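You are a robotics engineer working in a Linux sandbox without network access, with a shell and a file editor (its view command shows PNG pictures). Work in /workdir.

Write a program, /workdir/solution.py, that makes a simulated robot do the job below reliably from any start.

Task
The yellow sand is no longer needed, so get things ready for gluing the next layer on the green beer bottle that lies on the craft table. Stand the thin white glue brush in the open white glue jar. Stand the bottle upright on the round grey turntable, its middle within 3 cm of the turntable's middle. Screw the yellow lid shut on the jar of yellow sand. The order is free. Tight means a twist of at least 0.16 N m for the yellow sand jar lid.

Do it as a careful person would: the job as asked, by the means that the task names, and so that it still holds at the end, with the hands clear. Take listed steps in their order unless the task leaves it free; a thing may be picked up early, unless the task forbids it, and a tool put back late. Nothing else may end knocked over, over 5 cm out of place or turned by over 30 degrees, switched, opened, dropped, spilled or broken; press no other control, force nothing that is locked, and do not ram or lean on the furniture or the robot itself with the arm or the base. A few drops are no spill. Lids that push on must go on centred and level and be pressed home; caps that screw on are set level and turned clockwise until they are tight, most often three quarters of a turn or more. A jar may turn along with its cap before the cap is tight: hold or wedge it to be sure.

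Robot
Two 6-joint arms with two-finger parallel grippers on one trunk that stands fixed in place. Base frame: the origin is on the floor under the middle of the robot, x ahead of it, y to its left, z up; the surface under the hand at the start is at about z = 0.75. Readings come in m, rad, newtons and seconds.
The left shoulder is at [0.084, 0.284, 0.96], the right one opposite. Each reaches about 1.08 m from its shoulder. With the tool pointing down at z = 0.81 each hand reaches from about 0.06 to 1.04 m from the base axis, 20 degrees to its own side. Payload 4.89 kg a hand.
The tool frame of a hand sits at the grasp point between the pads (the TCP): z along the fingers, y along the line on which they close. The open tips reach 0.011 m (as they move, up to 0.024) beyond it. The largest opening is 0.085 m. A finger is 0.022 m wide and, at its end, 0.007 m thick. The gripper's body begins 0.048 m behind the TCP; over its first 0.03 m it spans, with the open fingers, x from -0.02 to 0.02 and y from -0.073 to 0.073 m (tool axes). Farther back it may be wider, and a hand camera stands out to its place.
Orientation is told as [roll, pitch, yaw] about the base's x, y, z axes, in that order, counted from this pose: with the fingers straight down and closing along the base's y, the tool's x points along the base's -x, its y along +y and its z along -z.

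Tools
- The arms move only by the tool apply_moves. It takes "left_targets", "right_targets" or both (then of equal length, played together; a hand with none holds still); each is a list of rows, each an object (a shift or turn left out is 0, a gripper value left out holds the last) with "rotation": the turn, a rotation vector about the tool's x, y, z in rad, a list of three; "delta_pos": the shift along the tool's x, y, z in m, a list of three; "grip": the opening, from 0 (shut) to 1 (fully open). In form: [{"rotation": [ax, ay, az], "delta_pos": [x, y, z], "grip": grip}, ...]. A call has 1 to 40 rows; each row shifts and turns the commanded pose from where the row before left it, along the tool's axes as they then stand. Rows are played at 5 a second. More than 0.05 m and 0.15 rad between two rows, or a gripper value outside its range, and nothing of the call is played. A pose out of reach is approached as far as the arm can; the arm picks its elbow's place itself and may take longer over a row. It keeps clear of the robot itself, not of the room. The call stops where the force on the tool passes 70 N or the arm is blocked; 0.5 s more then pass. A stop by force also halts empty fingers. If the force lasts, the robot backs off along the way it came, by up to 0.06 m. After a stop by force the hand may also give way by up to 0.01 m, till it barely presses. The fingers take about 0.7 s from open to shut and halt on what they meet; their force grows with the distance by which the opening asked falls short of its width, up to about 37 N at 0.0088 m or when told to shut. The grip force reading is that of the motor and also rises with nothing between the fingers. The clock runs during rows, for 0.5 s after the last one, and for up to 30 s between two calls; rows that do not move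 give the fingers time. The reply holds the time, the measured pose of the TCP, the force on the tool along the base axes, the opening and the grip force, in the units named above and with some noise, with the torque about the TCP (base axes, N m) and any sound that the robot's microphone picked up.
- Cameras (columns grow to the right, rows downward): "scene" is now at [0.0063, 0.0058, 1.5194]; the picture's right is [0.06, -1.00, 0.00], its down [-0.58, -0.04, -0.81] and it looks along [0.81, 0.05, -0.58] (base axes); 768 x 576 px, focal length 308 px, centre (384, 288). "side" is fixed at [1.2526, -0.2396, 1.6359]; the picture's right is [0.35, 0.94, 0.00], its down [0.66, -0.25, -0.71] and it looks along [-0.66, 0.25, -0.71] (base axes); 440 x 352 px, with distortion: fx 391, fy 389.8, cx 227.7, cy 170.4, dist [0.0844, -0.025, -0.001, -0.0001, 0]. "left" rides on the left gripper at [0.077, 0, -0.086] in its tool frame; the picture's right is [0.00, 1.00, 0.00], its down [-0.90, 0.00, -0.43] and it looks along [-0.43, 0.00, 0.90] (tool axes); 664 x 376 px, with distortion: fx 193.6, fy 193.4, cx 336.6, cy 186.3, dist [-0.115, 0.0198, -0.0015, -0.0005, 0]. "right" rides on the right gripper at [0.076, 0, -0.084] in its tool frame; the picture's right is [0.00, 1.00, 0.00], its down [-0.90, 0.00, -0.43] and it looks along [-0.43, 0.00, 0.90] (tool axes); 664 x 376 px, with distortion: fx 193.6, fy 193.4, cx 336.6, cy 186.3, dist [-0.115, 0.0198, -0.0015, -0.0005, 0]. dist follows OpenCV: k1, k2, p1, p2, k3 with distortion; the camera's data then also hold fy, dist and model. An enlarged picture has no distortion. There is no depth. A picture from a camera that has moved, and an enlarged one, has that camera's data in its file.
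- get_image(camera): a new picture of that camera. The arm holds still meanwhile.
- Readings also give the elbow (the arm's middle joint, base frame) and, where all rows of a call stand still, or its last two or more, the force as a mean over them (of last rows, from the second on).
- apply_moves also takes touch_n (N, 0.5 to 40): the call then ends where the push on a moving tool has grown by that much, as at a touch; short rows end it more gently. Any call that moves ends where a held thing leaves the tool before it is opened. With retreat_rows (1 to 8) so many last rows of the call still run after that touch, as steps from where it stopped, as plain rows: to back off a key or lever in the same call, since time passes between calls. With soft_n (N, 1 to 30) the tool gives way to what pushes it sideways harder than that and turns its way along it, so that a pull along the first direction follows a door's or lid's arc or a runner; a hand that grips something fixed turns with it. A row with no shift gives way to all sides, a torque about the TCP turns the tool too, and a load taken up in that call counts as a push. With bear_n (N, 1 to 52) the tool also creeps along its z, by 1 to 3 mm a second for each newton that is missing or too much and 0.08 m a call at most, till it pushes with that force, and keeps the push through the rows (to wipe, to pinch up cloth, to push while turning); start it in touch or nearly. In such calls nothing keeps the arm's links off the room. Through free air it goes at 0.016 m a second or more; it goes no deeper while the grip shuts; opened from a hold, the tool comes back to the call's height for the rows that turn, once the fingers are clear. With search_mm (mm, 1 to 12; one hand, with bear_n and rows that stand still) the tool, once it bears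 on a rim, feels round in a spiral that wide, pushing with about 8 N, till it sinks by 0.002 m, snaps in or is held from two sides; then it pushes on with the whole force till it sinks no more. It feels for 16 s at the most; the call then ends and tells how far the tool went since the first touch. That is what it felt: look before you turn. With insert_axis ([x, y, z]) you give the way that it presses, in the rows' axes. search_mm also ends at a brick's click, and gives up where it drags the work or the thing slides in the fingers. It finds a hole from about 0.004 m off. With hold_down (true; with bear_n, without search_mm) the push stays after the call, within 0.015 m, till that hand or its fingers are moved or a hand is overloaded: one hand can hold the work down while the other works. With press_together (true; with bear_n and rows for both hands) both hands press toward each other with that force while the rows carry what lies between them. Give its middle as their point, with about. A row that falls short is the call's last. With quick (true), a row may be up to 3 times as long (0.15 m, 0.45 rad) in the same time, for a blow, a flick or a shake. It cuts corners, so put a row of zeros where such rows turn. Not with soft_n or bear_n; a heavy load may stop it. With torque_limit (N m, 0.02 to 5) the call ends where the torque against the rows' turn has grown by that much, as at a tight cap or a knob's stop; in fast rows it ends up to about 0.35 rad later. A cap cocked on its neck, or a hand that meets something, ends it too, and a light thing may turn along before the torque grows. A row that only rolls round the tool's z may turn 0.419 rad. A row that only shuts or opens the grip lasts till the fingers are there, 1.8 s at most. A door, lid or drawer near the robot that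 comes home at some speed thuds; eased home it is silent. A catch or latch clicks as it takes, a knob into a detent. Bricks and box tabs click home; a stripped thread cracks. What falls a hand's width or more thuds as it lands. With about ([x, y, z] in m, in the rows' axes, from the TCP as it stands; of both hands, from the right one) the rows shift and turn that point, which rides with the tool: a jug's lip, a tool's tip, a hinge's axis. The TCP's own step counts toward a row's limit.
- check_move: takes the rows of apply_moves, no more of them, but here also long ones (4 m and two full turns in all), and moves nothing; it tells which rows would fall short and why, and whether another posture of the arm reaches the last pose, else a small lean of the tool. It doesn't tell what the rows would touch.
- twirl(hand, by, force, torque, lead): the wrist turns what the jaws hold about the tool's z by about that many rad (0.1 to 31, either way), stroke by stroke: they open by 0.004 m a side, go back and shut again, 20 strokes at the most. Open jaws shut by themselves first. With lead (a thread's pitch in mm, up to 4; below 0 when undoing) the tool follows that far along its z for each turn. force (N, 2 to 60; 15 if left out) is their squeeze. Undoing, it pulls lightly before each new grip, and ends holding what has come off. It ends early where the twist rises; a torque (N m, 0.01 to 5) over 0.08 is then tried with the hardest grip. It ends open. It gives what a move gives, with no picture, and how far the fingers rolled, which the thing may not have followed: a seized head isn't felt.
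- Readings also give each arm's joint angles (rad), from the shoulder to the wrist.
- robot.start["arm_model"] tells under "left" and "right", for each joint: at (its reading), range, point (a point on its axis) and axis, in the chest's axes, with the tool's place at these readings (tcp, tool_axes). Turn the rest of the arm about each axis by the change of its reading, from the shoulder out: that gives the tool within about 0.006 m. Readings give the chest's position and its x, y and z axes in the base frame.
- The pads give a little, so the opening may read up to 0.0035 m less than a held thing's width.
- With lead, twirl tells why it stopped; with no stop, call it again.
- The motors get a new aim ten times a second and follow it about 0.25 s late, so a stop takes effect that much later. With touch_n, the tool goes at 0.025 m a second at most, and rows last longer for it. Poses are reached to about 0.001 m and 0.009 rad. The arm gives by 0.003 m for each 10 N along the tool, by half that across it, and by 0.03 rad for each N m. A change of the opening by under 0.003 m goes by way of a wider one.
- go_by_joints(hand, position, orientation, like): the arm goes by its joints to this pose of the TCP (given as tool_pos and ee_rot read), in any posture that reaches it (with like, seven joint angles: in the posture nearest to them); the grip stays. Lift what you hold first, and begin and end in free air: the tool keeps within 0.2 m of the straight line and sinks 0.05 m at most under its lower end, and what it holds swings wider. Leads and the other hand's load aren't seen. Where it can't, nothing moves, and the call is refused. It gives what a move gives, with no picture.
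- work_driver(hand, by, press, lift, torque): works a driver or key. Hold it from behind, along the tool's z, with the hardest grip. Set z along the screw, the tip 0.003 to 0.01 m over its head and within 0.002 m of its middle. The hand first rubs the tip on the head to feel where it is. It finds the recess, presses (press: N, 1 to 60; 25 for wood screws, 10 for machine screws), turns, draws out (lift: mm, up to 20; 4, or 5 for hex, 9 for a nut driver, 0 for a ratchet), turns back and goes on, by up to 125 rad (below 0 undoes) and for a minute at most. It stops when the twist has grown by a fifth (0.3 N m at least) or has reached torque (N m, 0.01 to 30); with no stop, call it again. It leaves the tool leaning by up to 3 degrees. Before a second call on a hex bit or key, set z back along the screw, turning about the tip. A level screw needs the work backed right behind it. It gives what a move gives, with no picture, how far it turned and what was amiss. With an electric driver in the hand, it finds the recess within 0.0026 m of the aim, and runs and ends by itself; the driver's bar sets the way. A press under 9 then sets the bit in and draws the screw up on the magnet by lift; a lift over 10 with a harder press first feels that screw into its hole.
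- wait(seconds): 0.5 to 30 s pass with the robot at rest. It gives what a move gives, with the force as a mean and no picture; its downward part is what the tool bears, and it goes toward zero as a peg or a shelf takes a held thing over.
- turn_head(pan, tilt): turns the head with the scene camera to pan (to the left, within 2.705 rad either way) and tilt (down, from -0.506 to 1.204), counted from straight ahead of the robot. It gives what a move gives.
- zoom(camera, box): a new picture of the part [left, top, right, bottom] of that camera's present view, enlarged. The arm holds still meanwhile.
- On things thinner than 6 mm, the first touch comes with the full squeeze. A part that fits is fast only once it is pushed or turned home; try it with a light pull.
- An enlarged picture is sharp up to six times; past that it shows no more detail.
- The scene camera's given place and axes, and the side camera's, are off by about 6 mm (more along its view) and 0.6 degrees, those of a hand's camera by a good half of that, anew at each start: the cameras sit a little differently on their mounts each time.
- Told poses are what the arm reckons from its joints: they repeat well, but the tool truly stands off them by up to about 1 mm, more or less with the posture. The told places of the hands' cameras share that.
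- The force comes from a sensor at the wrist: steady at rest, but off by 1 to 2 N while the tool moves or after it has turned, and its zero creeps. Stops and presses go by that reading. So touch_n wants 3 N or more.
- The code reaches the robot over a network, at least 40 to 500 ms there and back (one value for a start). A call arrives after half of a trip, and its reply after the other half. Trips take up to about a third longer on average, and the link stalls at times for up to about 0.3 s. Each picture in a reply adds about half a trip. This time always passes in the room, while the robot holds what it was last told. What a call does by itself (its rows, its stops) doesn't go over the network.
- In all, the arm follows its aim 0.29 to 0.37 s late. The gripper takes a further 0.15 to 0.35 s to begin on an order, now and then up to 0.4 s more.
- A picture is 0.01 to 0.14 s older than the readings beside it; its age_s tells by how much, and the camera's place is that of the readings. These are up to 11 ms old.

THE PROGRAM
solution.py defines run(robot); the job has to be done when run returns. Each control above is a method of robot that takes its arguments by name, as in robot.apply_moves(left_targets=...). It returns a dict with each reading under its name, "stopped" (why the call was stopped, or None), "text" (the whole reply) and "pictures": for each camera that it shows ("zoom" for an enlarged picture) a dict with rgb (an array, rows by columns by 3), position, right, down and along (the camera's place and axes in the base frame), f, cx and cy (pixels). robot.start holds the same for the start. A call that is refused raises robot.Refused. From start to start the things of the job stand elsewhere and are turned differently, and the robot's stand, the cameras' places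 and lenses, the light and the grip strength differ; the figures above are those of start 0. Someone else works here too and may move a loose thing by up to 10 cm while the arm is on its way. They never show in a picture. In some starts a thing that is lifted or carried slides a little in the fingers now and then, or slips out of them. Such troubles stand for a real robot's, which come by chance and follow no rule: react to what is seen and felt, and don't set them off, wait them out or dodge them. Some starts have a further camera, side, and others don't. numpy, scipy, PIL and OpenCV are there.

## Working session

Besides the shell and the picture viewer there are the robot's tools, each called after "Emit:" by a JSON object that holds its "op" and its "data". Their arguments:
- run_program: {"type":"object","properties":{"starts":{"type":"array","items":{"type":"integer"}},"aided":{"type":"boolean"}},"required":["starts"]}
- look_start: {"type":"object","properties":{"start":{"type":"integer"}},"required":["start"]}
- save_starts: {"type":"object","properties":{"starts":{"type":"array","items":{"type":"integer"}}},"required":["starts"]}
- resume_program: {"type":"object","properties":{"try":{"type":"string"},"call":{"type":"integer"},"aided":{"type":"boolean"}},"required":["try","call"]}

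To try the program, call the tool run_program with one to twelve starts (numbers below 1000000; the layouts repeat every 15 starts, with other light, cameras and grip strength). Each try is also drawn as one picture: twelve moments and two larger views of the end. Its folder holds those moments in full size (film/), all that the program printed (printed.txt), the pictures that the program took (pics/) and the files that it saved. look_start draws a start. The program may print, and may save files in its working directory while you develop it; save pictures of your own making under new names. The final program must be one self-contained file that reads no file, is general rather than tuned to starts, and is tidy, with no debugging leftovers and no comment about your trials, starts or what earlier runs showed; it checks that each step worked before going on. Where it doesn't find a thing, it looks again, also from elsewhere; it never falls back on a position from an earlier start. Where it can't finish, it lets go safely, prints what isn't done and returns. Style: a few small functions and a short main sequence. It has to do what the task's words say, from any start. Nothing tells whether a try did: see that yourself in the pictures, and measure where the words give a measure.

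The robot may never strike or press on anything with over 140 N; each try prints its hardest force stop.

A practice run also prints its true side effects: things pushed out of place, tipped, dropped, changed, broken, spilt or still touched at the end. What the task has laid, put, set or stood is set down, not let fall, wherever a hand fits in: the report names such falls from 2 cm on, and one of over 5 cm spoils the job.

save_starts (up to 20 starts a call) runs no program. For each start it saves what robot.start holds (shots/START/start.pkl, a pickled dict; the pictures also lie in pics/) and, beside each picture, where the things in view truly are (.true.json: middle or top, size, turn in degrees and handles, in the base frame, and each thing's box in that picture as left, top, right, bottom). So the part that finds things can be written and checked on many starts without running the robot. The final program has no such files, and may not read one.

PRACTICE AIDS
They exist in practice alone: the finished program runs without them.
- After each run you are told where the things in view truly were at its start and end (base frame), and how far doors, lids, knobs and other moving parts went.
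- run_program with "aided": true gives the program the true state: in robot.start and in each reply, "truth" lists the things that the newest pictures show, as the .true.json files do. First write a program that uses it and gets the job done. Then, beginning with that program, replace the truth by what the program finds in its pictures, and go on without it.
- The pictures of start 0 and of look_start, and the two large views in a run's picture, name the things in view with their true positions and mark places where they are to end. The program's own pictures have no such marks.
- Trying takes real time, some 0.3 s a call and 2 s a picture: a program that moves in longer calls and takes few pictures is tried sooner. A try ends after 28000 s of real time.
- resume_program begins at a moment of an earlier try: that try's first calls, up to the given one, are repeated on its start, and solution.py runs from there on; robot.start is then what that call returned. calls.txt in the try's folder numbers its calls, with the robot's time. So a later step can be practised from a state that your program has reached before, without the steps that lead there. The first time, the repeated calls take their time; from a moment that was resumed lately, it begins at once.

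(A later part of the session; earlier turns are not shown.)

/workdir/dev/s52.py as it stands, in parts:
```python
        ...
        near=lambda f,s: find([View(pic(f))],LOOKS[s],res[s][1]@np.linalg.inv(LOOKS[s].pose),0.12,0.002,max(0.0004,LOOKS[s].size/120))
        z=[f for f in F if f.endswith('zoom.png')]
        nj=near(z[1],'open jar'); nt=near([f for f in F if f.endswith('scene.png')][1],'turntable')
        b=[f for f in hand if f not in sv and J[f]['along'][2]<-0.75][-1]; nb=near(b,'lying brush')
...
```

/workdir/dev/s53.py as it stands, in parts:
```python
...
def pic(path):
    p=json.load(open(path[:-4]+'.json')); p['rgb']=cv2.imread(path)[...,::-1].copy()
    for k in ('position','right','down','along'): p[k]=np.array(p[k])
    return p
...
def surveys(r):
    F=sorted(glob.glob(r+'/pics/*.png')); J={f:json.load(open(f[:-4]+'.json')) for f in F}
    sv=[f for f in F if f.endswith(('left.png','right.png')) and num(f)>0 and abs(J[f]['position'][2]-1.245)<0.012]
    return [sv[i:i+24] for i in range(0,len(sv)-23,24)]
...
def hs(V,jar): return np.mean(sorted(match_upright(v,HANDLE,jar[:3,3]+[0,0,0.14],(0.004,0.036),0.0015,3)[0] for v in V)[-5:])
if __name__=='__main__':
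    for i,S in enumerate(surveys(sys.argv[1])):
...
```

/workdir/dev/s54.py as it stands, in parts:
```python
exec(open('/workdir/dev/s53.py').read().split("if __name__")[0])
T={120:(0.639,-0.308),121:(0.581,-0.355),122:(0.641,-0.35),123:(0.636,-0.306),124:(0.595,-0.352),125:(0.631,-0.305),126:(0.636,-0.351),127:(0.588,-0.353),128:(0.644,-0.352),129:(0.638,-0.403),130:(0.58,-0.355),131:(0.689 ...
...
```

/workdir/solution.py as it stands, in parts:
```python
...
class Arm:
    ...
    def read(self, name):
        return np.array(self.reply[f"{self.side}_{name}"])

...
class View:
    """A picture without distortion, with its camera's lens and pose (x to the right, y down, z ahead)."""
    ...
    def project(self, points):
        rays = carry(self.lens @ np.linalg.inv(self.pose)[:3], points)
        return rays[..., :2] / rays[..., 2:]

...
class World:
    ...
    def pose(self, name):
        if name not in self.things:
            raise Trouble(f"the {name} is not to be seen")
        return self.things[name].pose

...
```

```bash
cd /workdir && cmp solution.py out/final_v6.py && echo same && cat > dev/s55.py <<'EOF'
exec(open('/workdir/dev/s53.py').read().split("if __name__")[0])
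J={138:(.652,.034),139:(.774,.086),140:(.808,.133),141:(.774,.047),142:(.956,-.055),143:(.939,-.073),144:(.678,-.059),145:(.815,.098),146:(.88,.087),147:(.734,-.018)}
G={138:(.58,.407),139:(.528,.353),140:(.578,.403),141:(.578,.353),142:(.528,.353),143:(.578,.354),144:(.578,.303),145:(.528,.353),146:(.628,.354),147:(.528,.303)}
def crop(V,xy,z,want,half):
    P=np.array([*xy,z]); best=None
    for v in V:
        u=v.project(P[None])[0]; d=np.linalg.norm((P-v.pose[:3,3])[:2]); h,w=v.rgb.shape[:2]
        if half<u[0]<w-half and half<u[1]<h*0.55 and (best is None or abs(d-want)<best[0]): best=(abs(d-want),v,u)
    _,v,u=best; im=cv2.getRectSubPix(v.rgb,(2*half,2*half),tuple(map(float,u)))
    return cv2.resize(im,(260,260),interpolation=cv2.INTER_CUBIC)[::-1,::-1].copy()
tiles=[]
for s in J:
    r=glob.glob(f'/workdir/runs/05[67]_start{s}')[0]; V=[View(pic(f)) for f in surveys(r)[-1]]
    a,b=crop(V,J[s],0.8,0.36,22),crop(V,G[s],0.84,0.25,40); cv2.putText(a,str(s),(4,22),0,0.7,(0,0,0),2); tiles.append(np.vstack([a,b]))
    print(s,'twirl calls',open(r+'/calls.txt').read().count('twirl'))
cv2.imwrite('/workdir/out/ends.png',np.vstack([np.hstack(tiles[:5]),np.hstack(tiles[5:])])[...,::-1])
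ims=[]
for s,r in ((138,'056'),(141,'056')):
    r=f'/workdir/runs/{r}_start{s}'; F=[f for f in sorted(glob.glob(r+'/pics/*.png')) if f.endswith(('scene.png','zoom.png'))][1:]
    print(s,[f.split('/')[-1][:-4] for f in F])
    for f in F:
        im=cv2.imread(f); im=im[130:410,130:640] if 'scene' in f else im
        im=cv2.resize(im,(480,270),interpolation=cv2.INTER_AREA); cv2.putText(im,f'{s} '+f.split('/')[-1][:3],(4,20),0,0.6,(255,255,255),2); ims.append(im)
ims+=[0*ims[0]]*(-len(ims)%4)
cv2.imwrite('/workdir/out/tr.png',np.vstack([np.hstack(ims[i:i+4]) for i in range(0,len(ims),4)]))
EOF
timeout 120 python dev/s55.py
```

```text
same
138 twirl calls 4
139 twirl calls 4
140 twirl calls 4
141 twirl calls 4
142 twirl calls 4
143 twirl calls 4
144 twirl calls 4
145 twirl calls 4
146 twirl calls 4
147 twirl calls 4
138 ['069_scene', '074_zoom', '082_zoom', '087_zoom', '091_zoom', '096_zoom', '099_zoom', '104_zoom', '108_zoom', '118_zoom', '125_zoom', '129_zoom', '133_zoom', '199_scene', '203_zoom', '219_zoom', '300_scene', '368_scene', '380_scene', '383_scene', '386_scene', '447_scene', '520_scene']
141 ['065_scene', '070_zoom', '078_zoom', '083_zoom', '090_zoom', '109_zoom', '193_scene', '250_scene', '306_scene', '319_scene', '322_scene', '384_scene', '456_scene']
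```

View /workdir/out/ends.png

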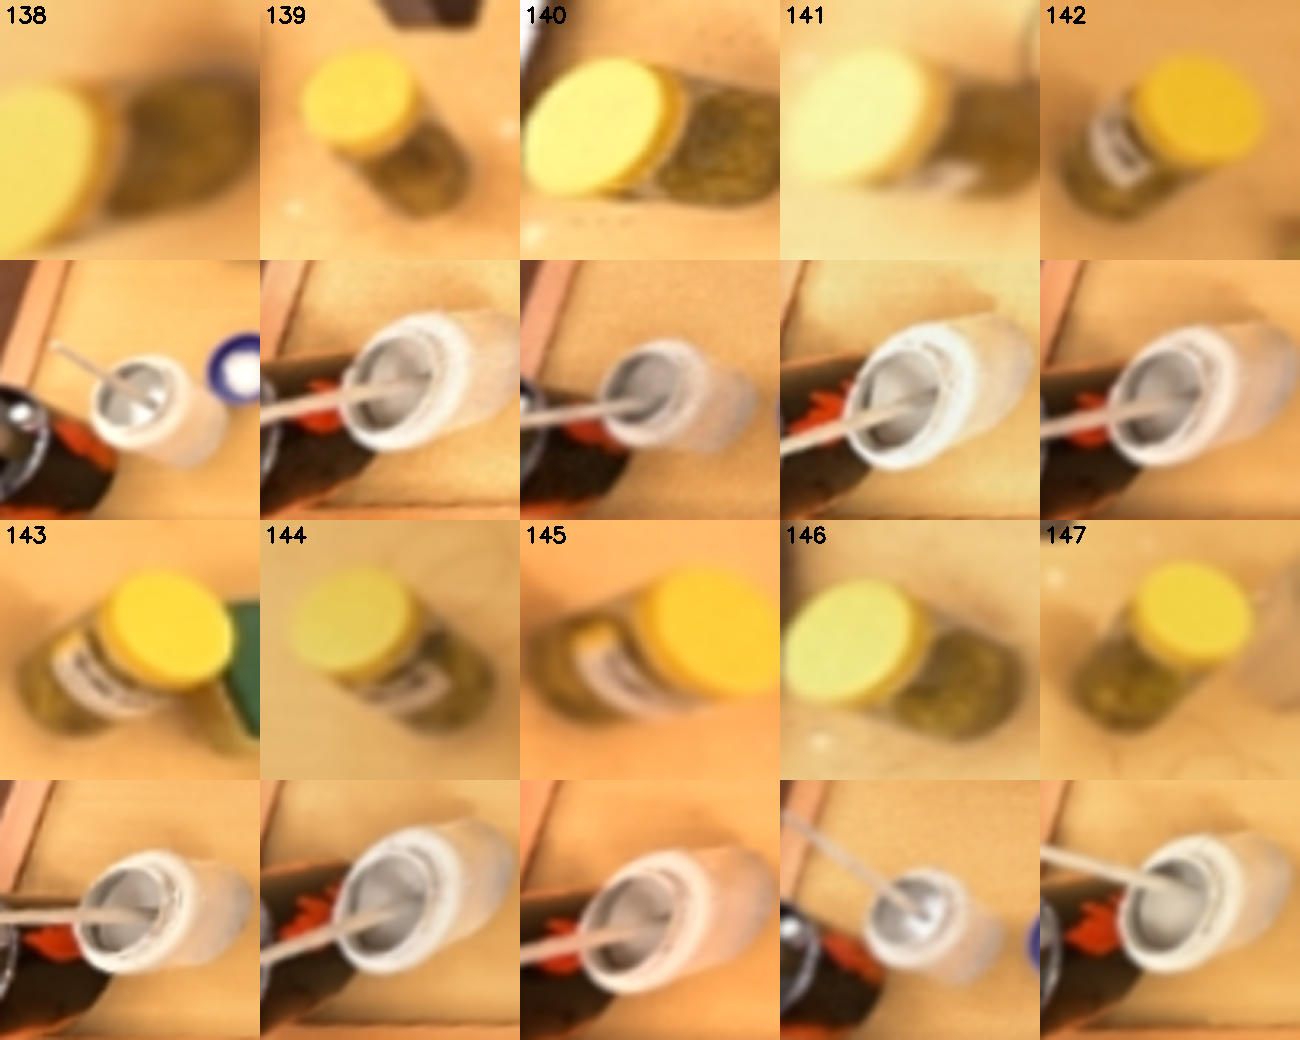

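View /workdir/out/tr.png

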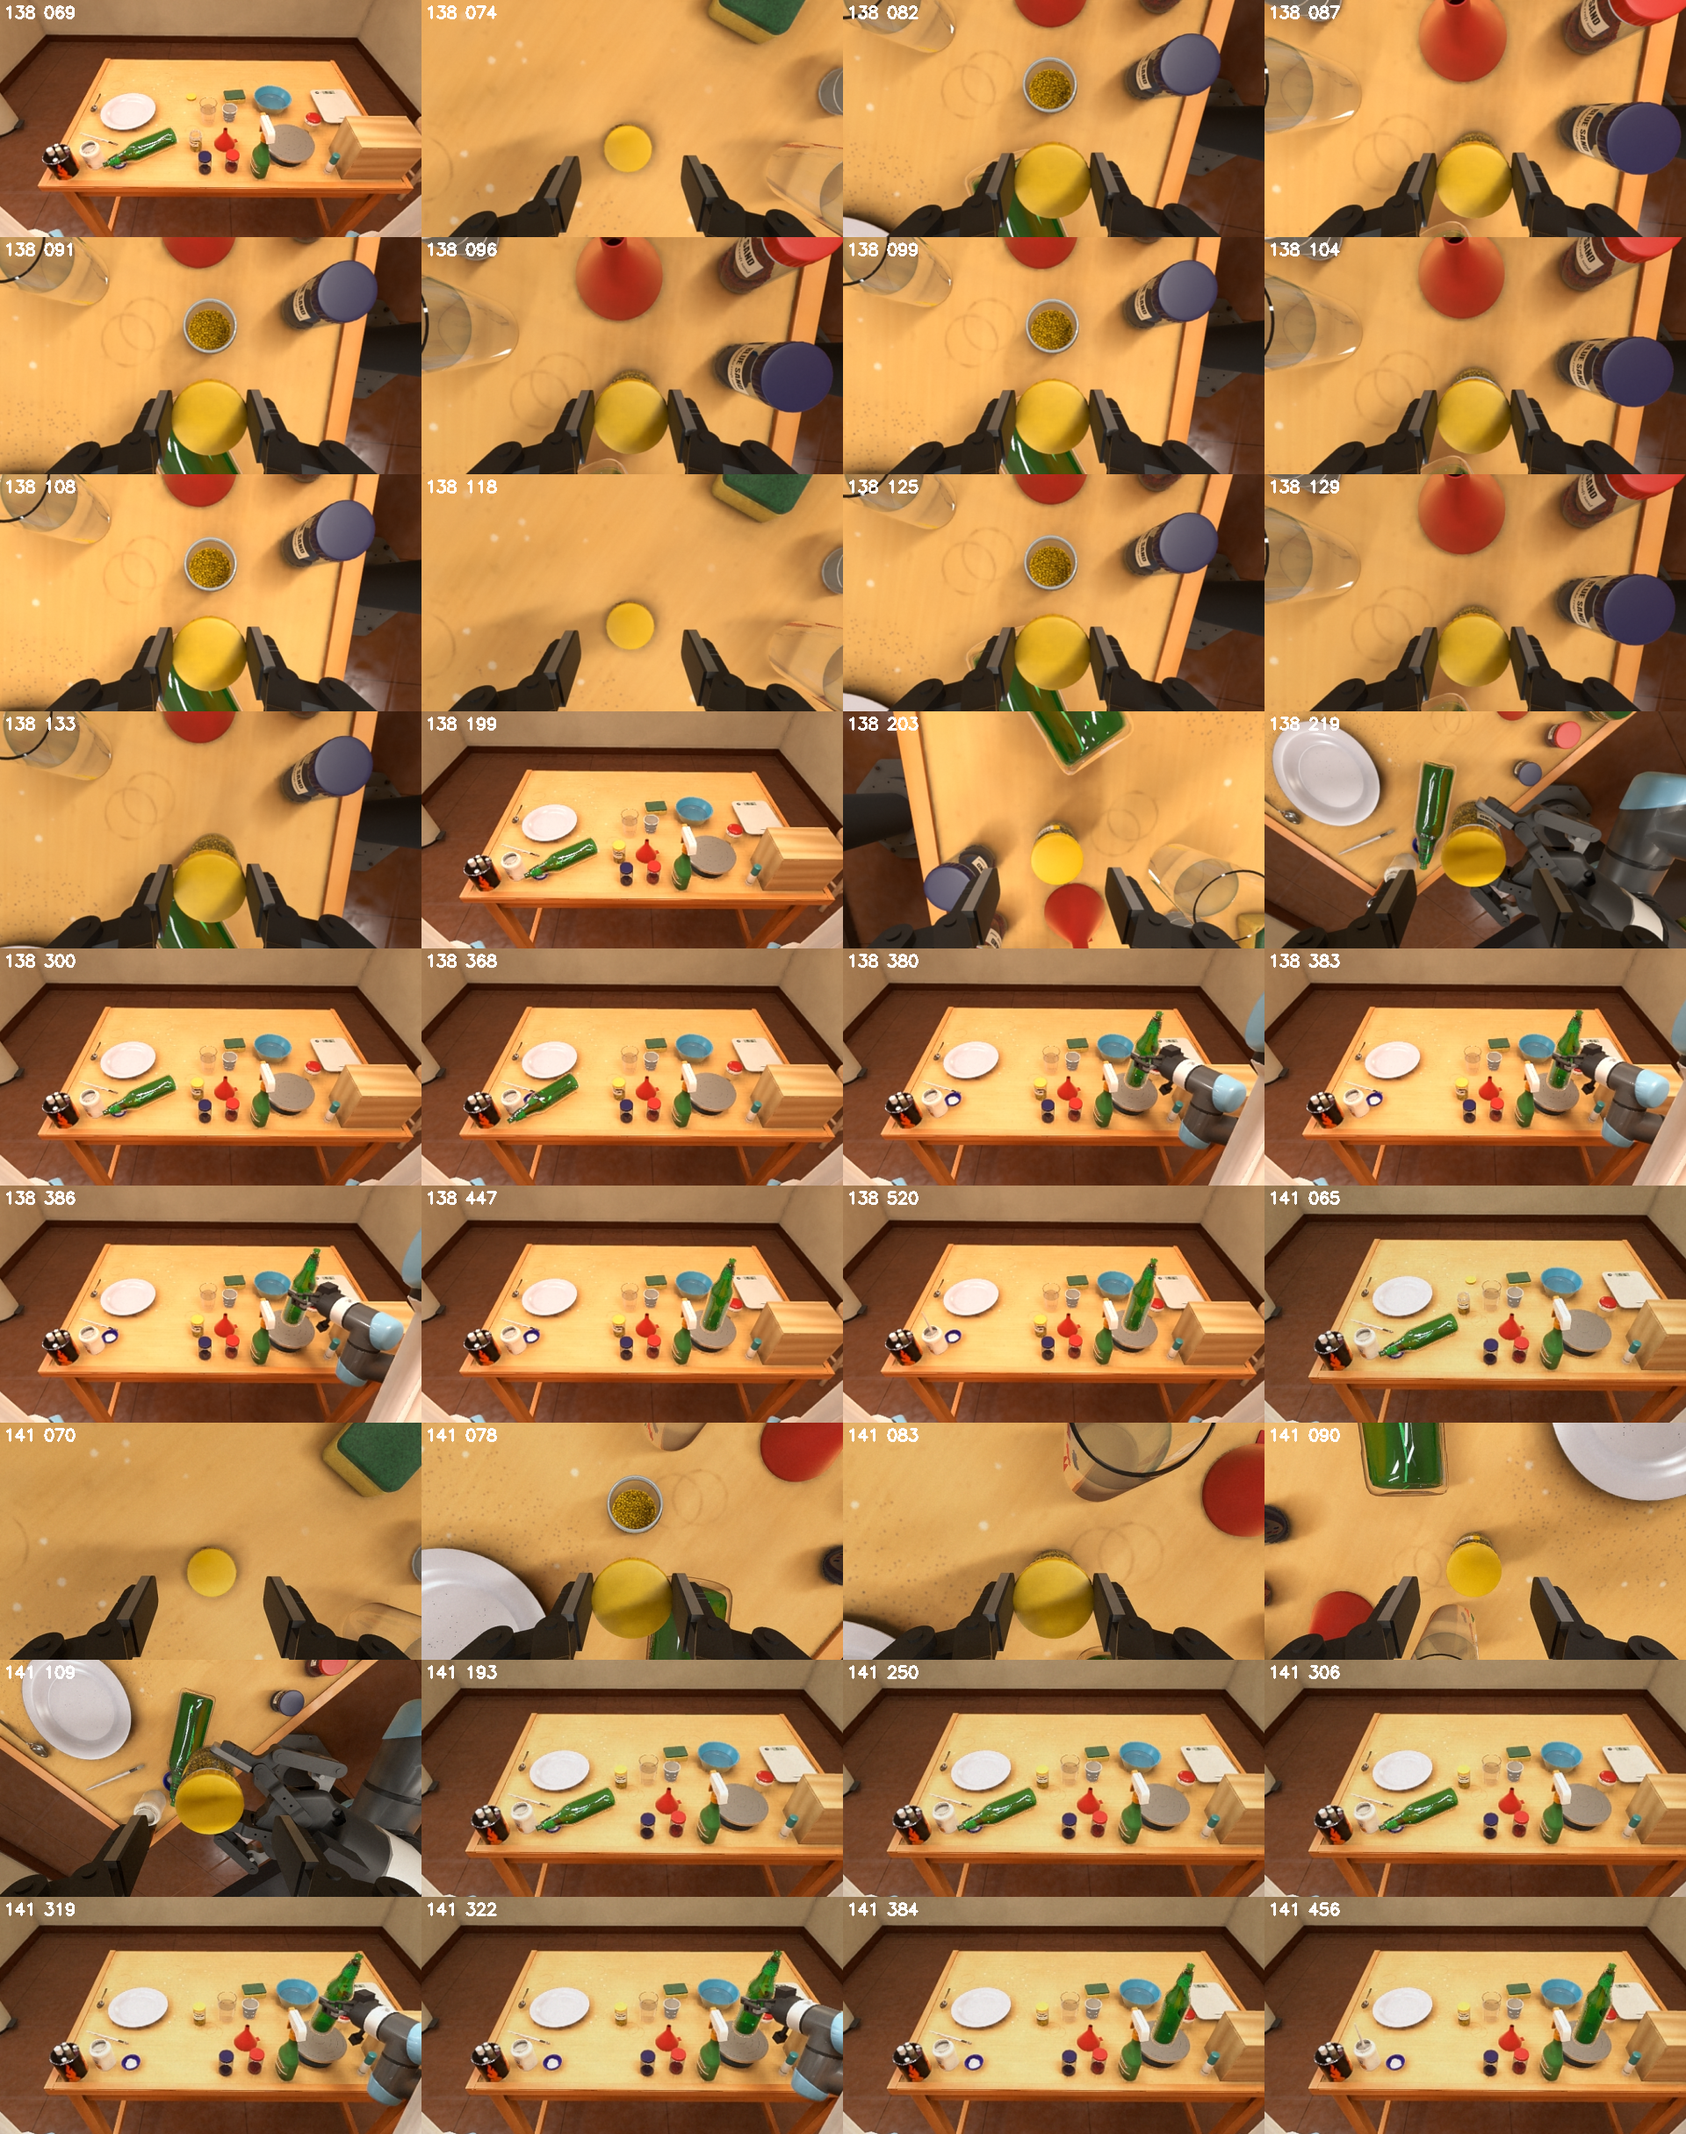

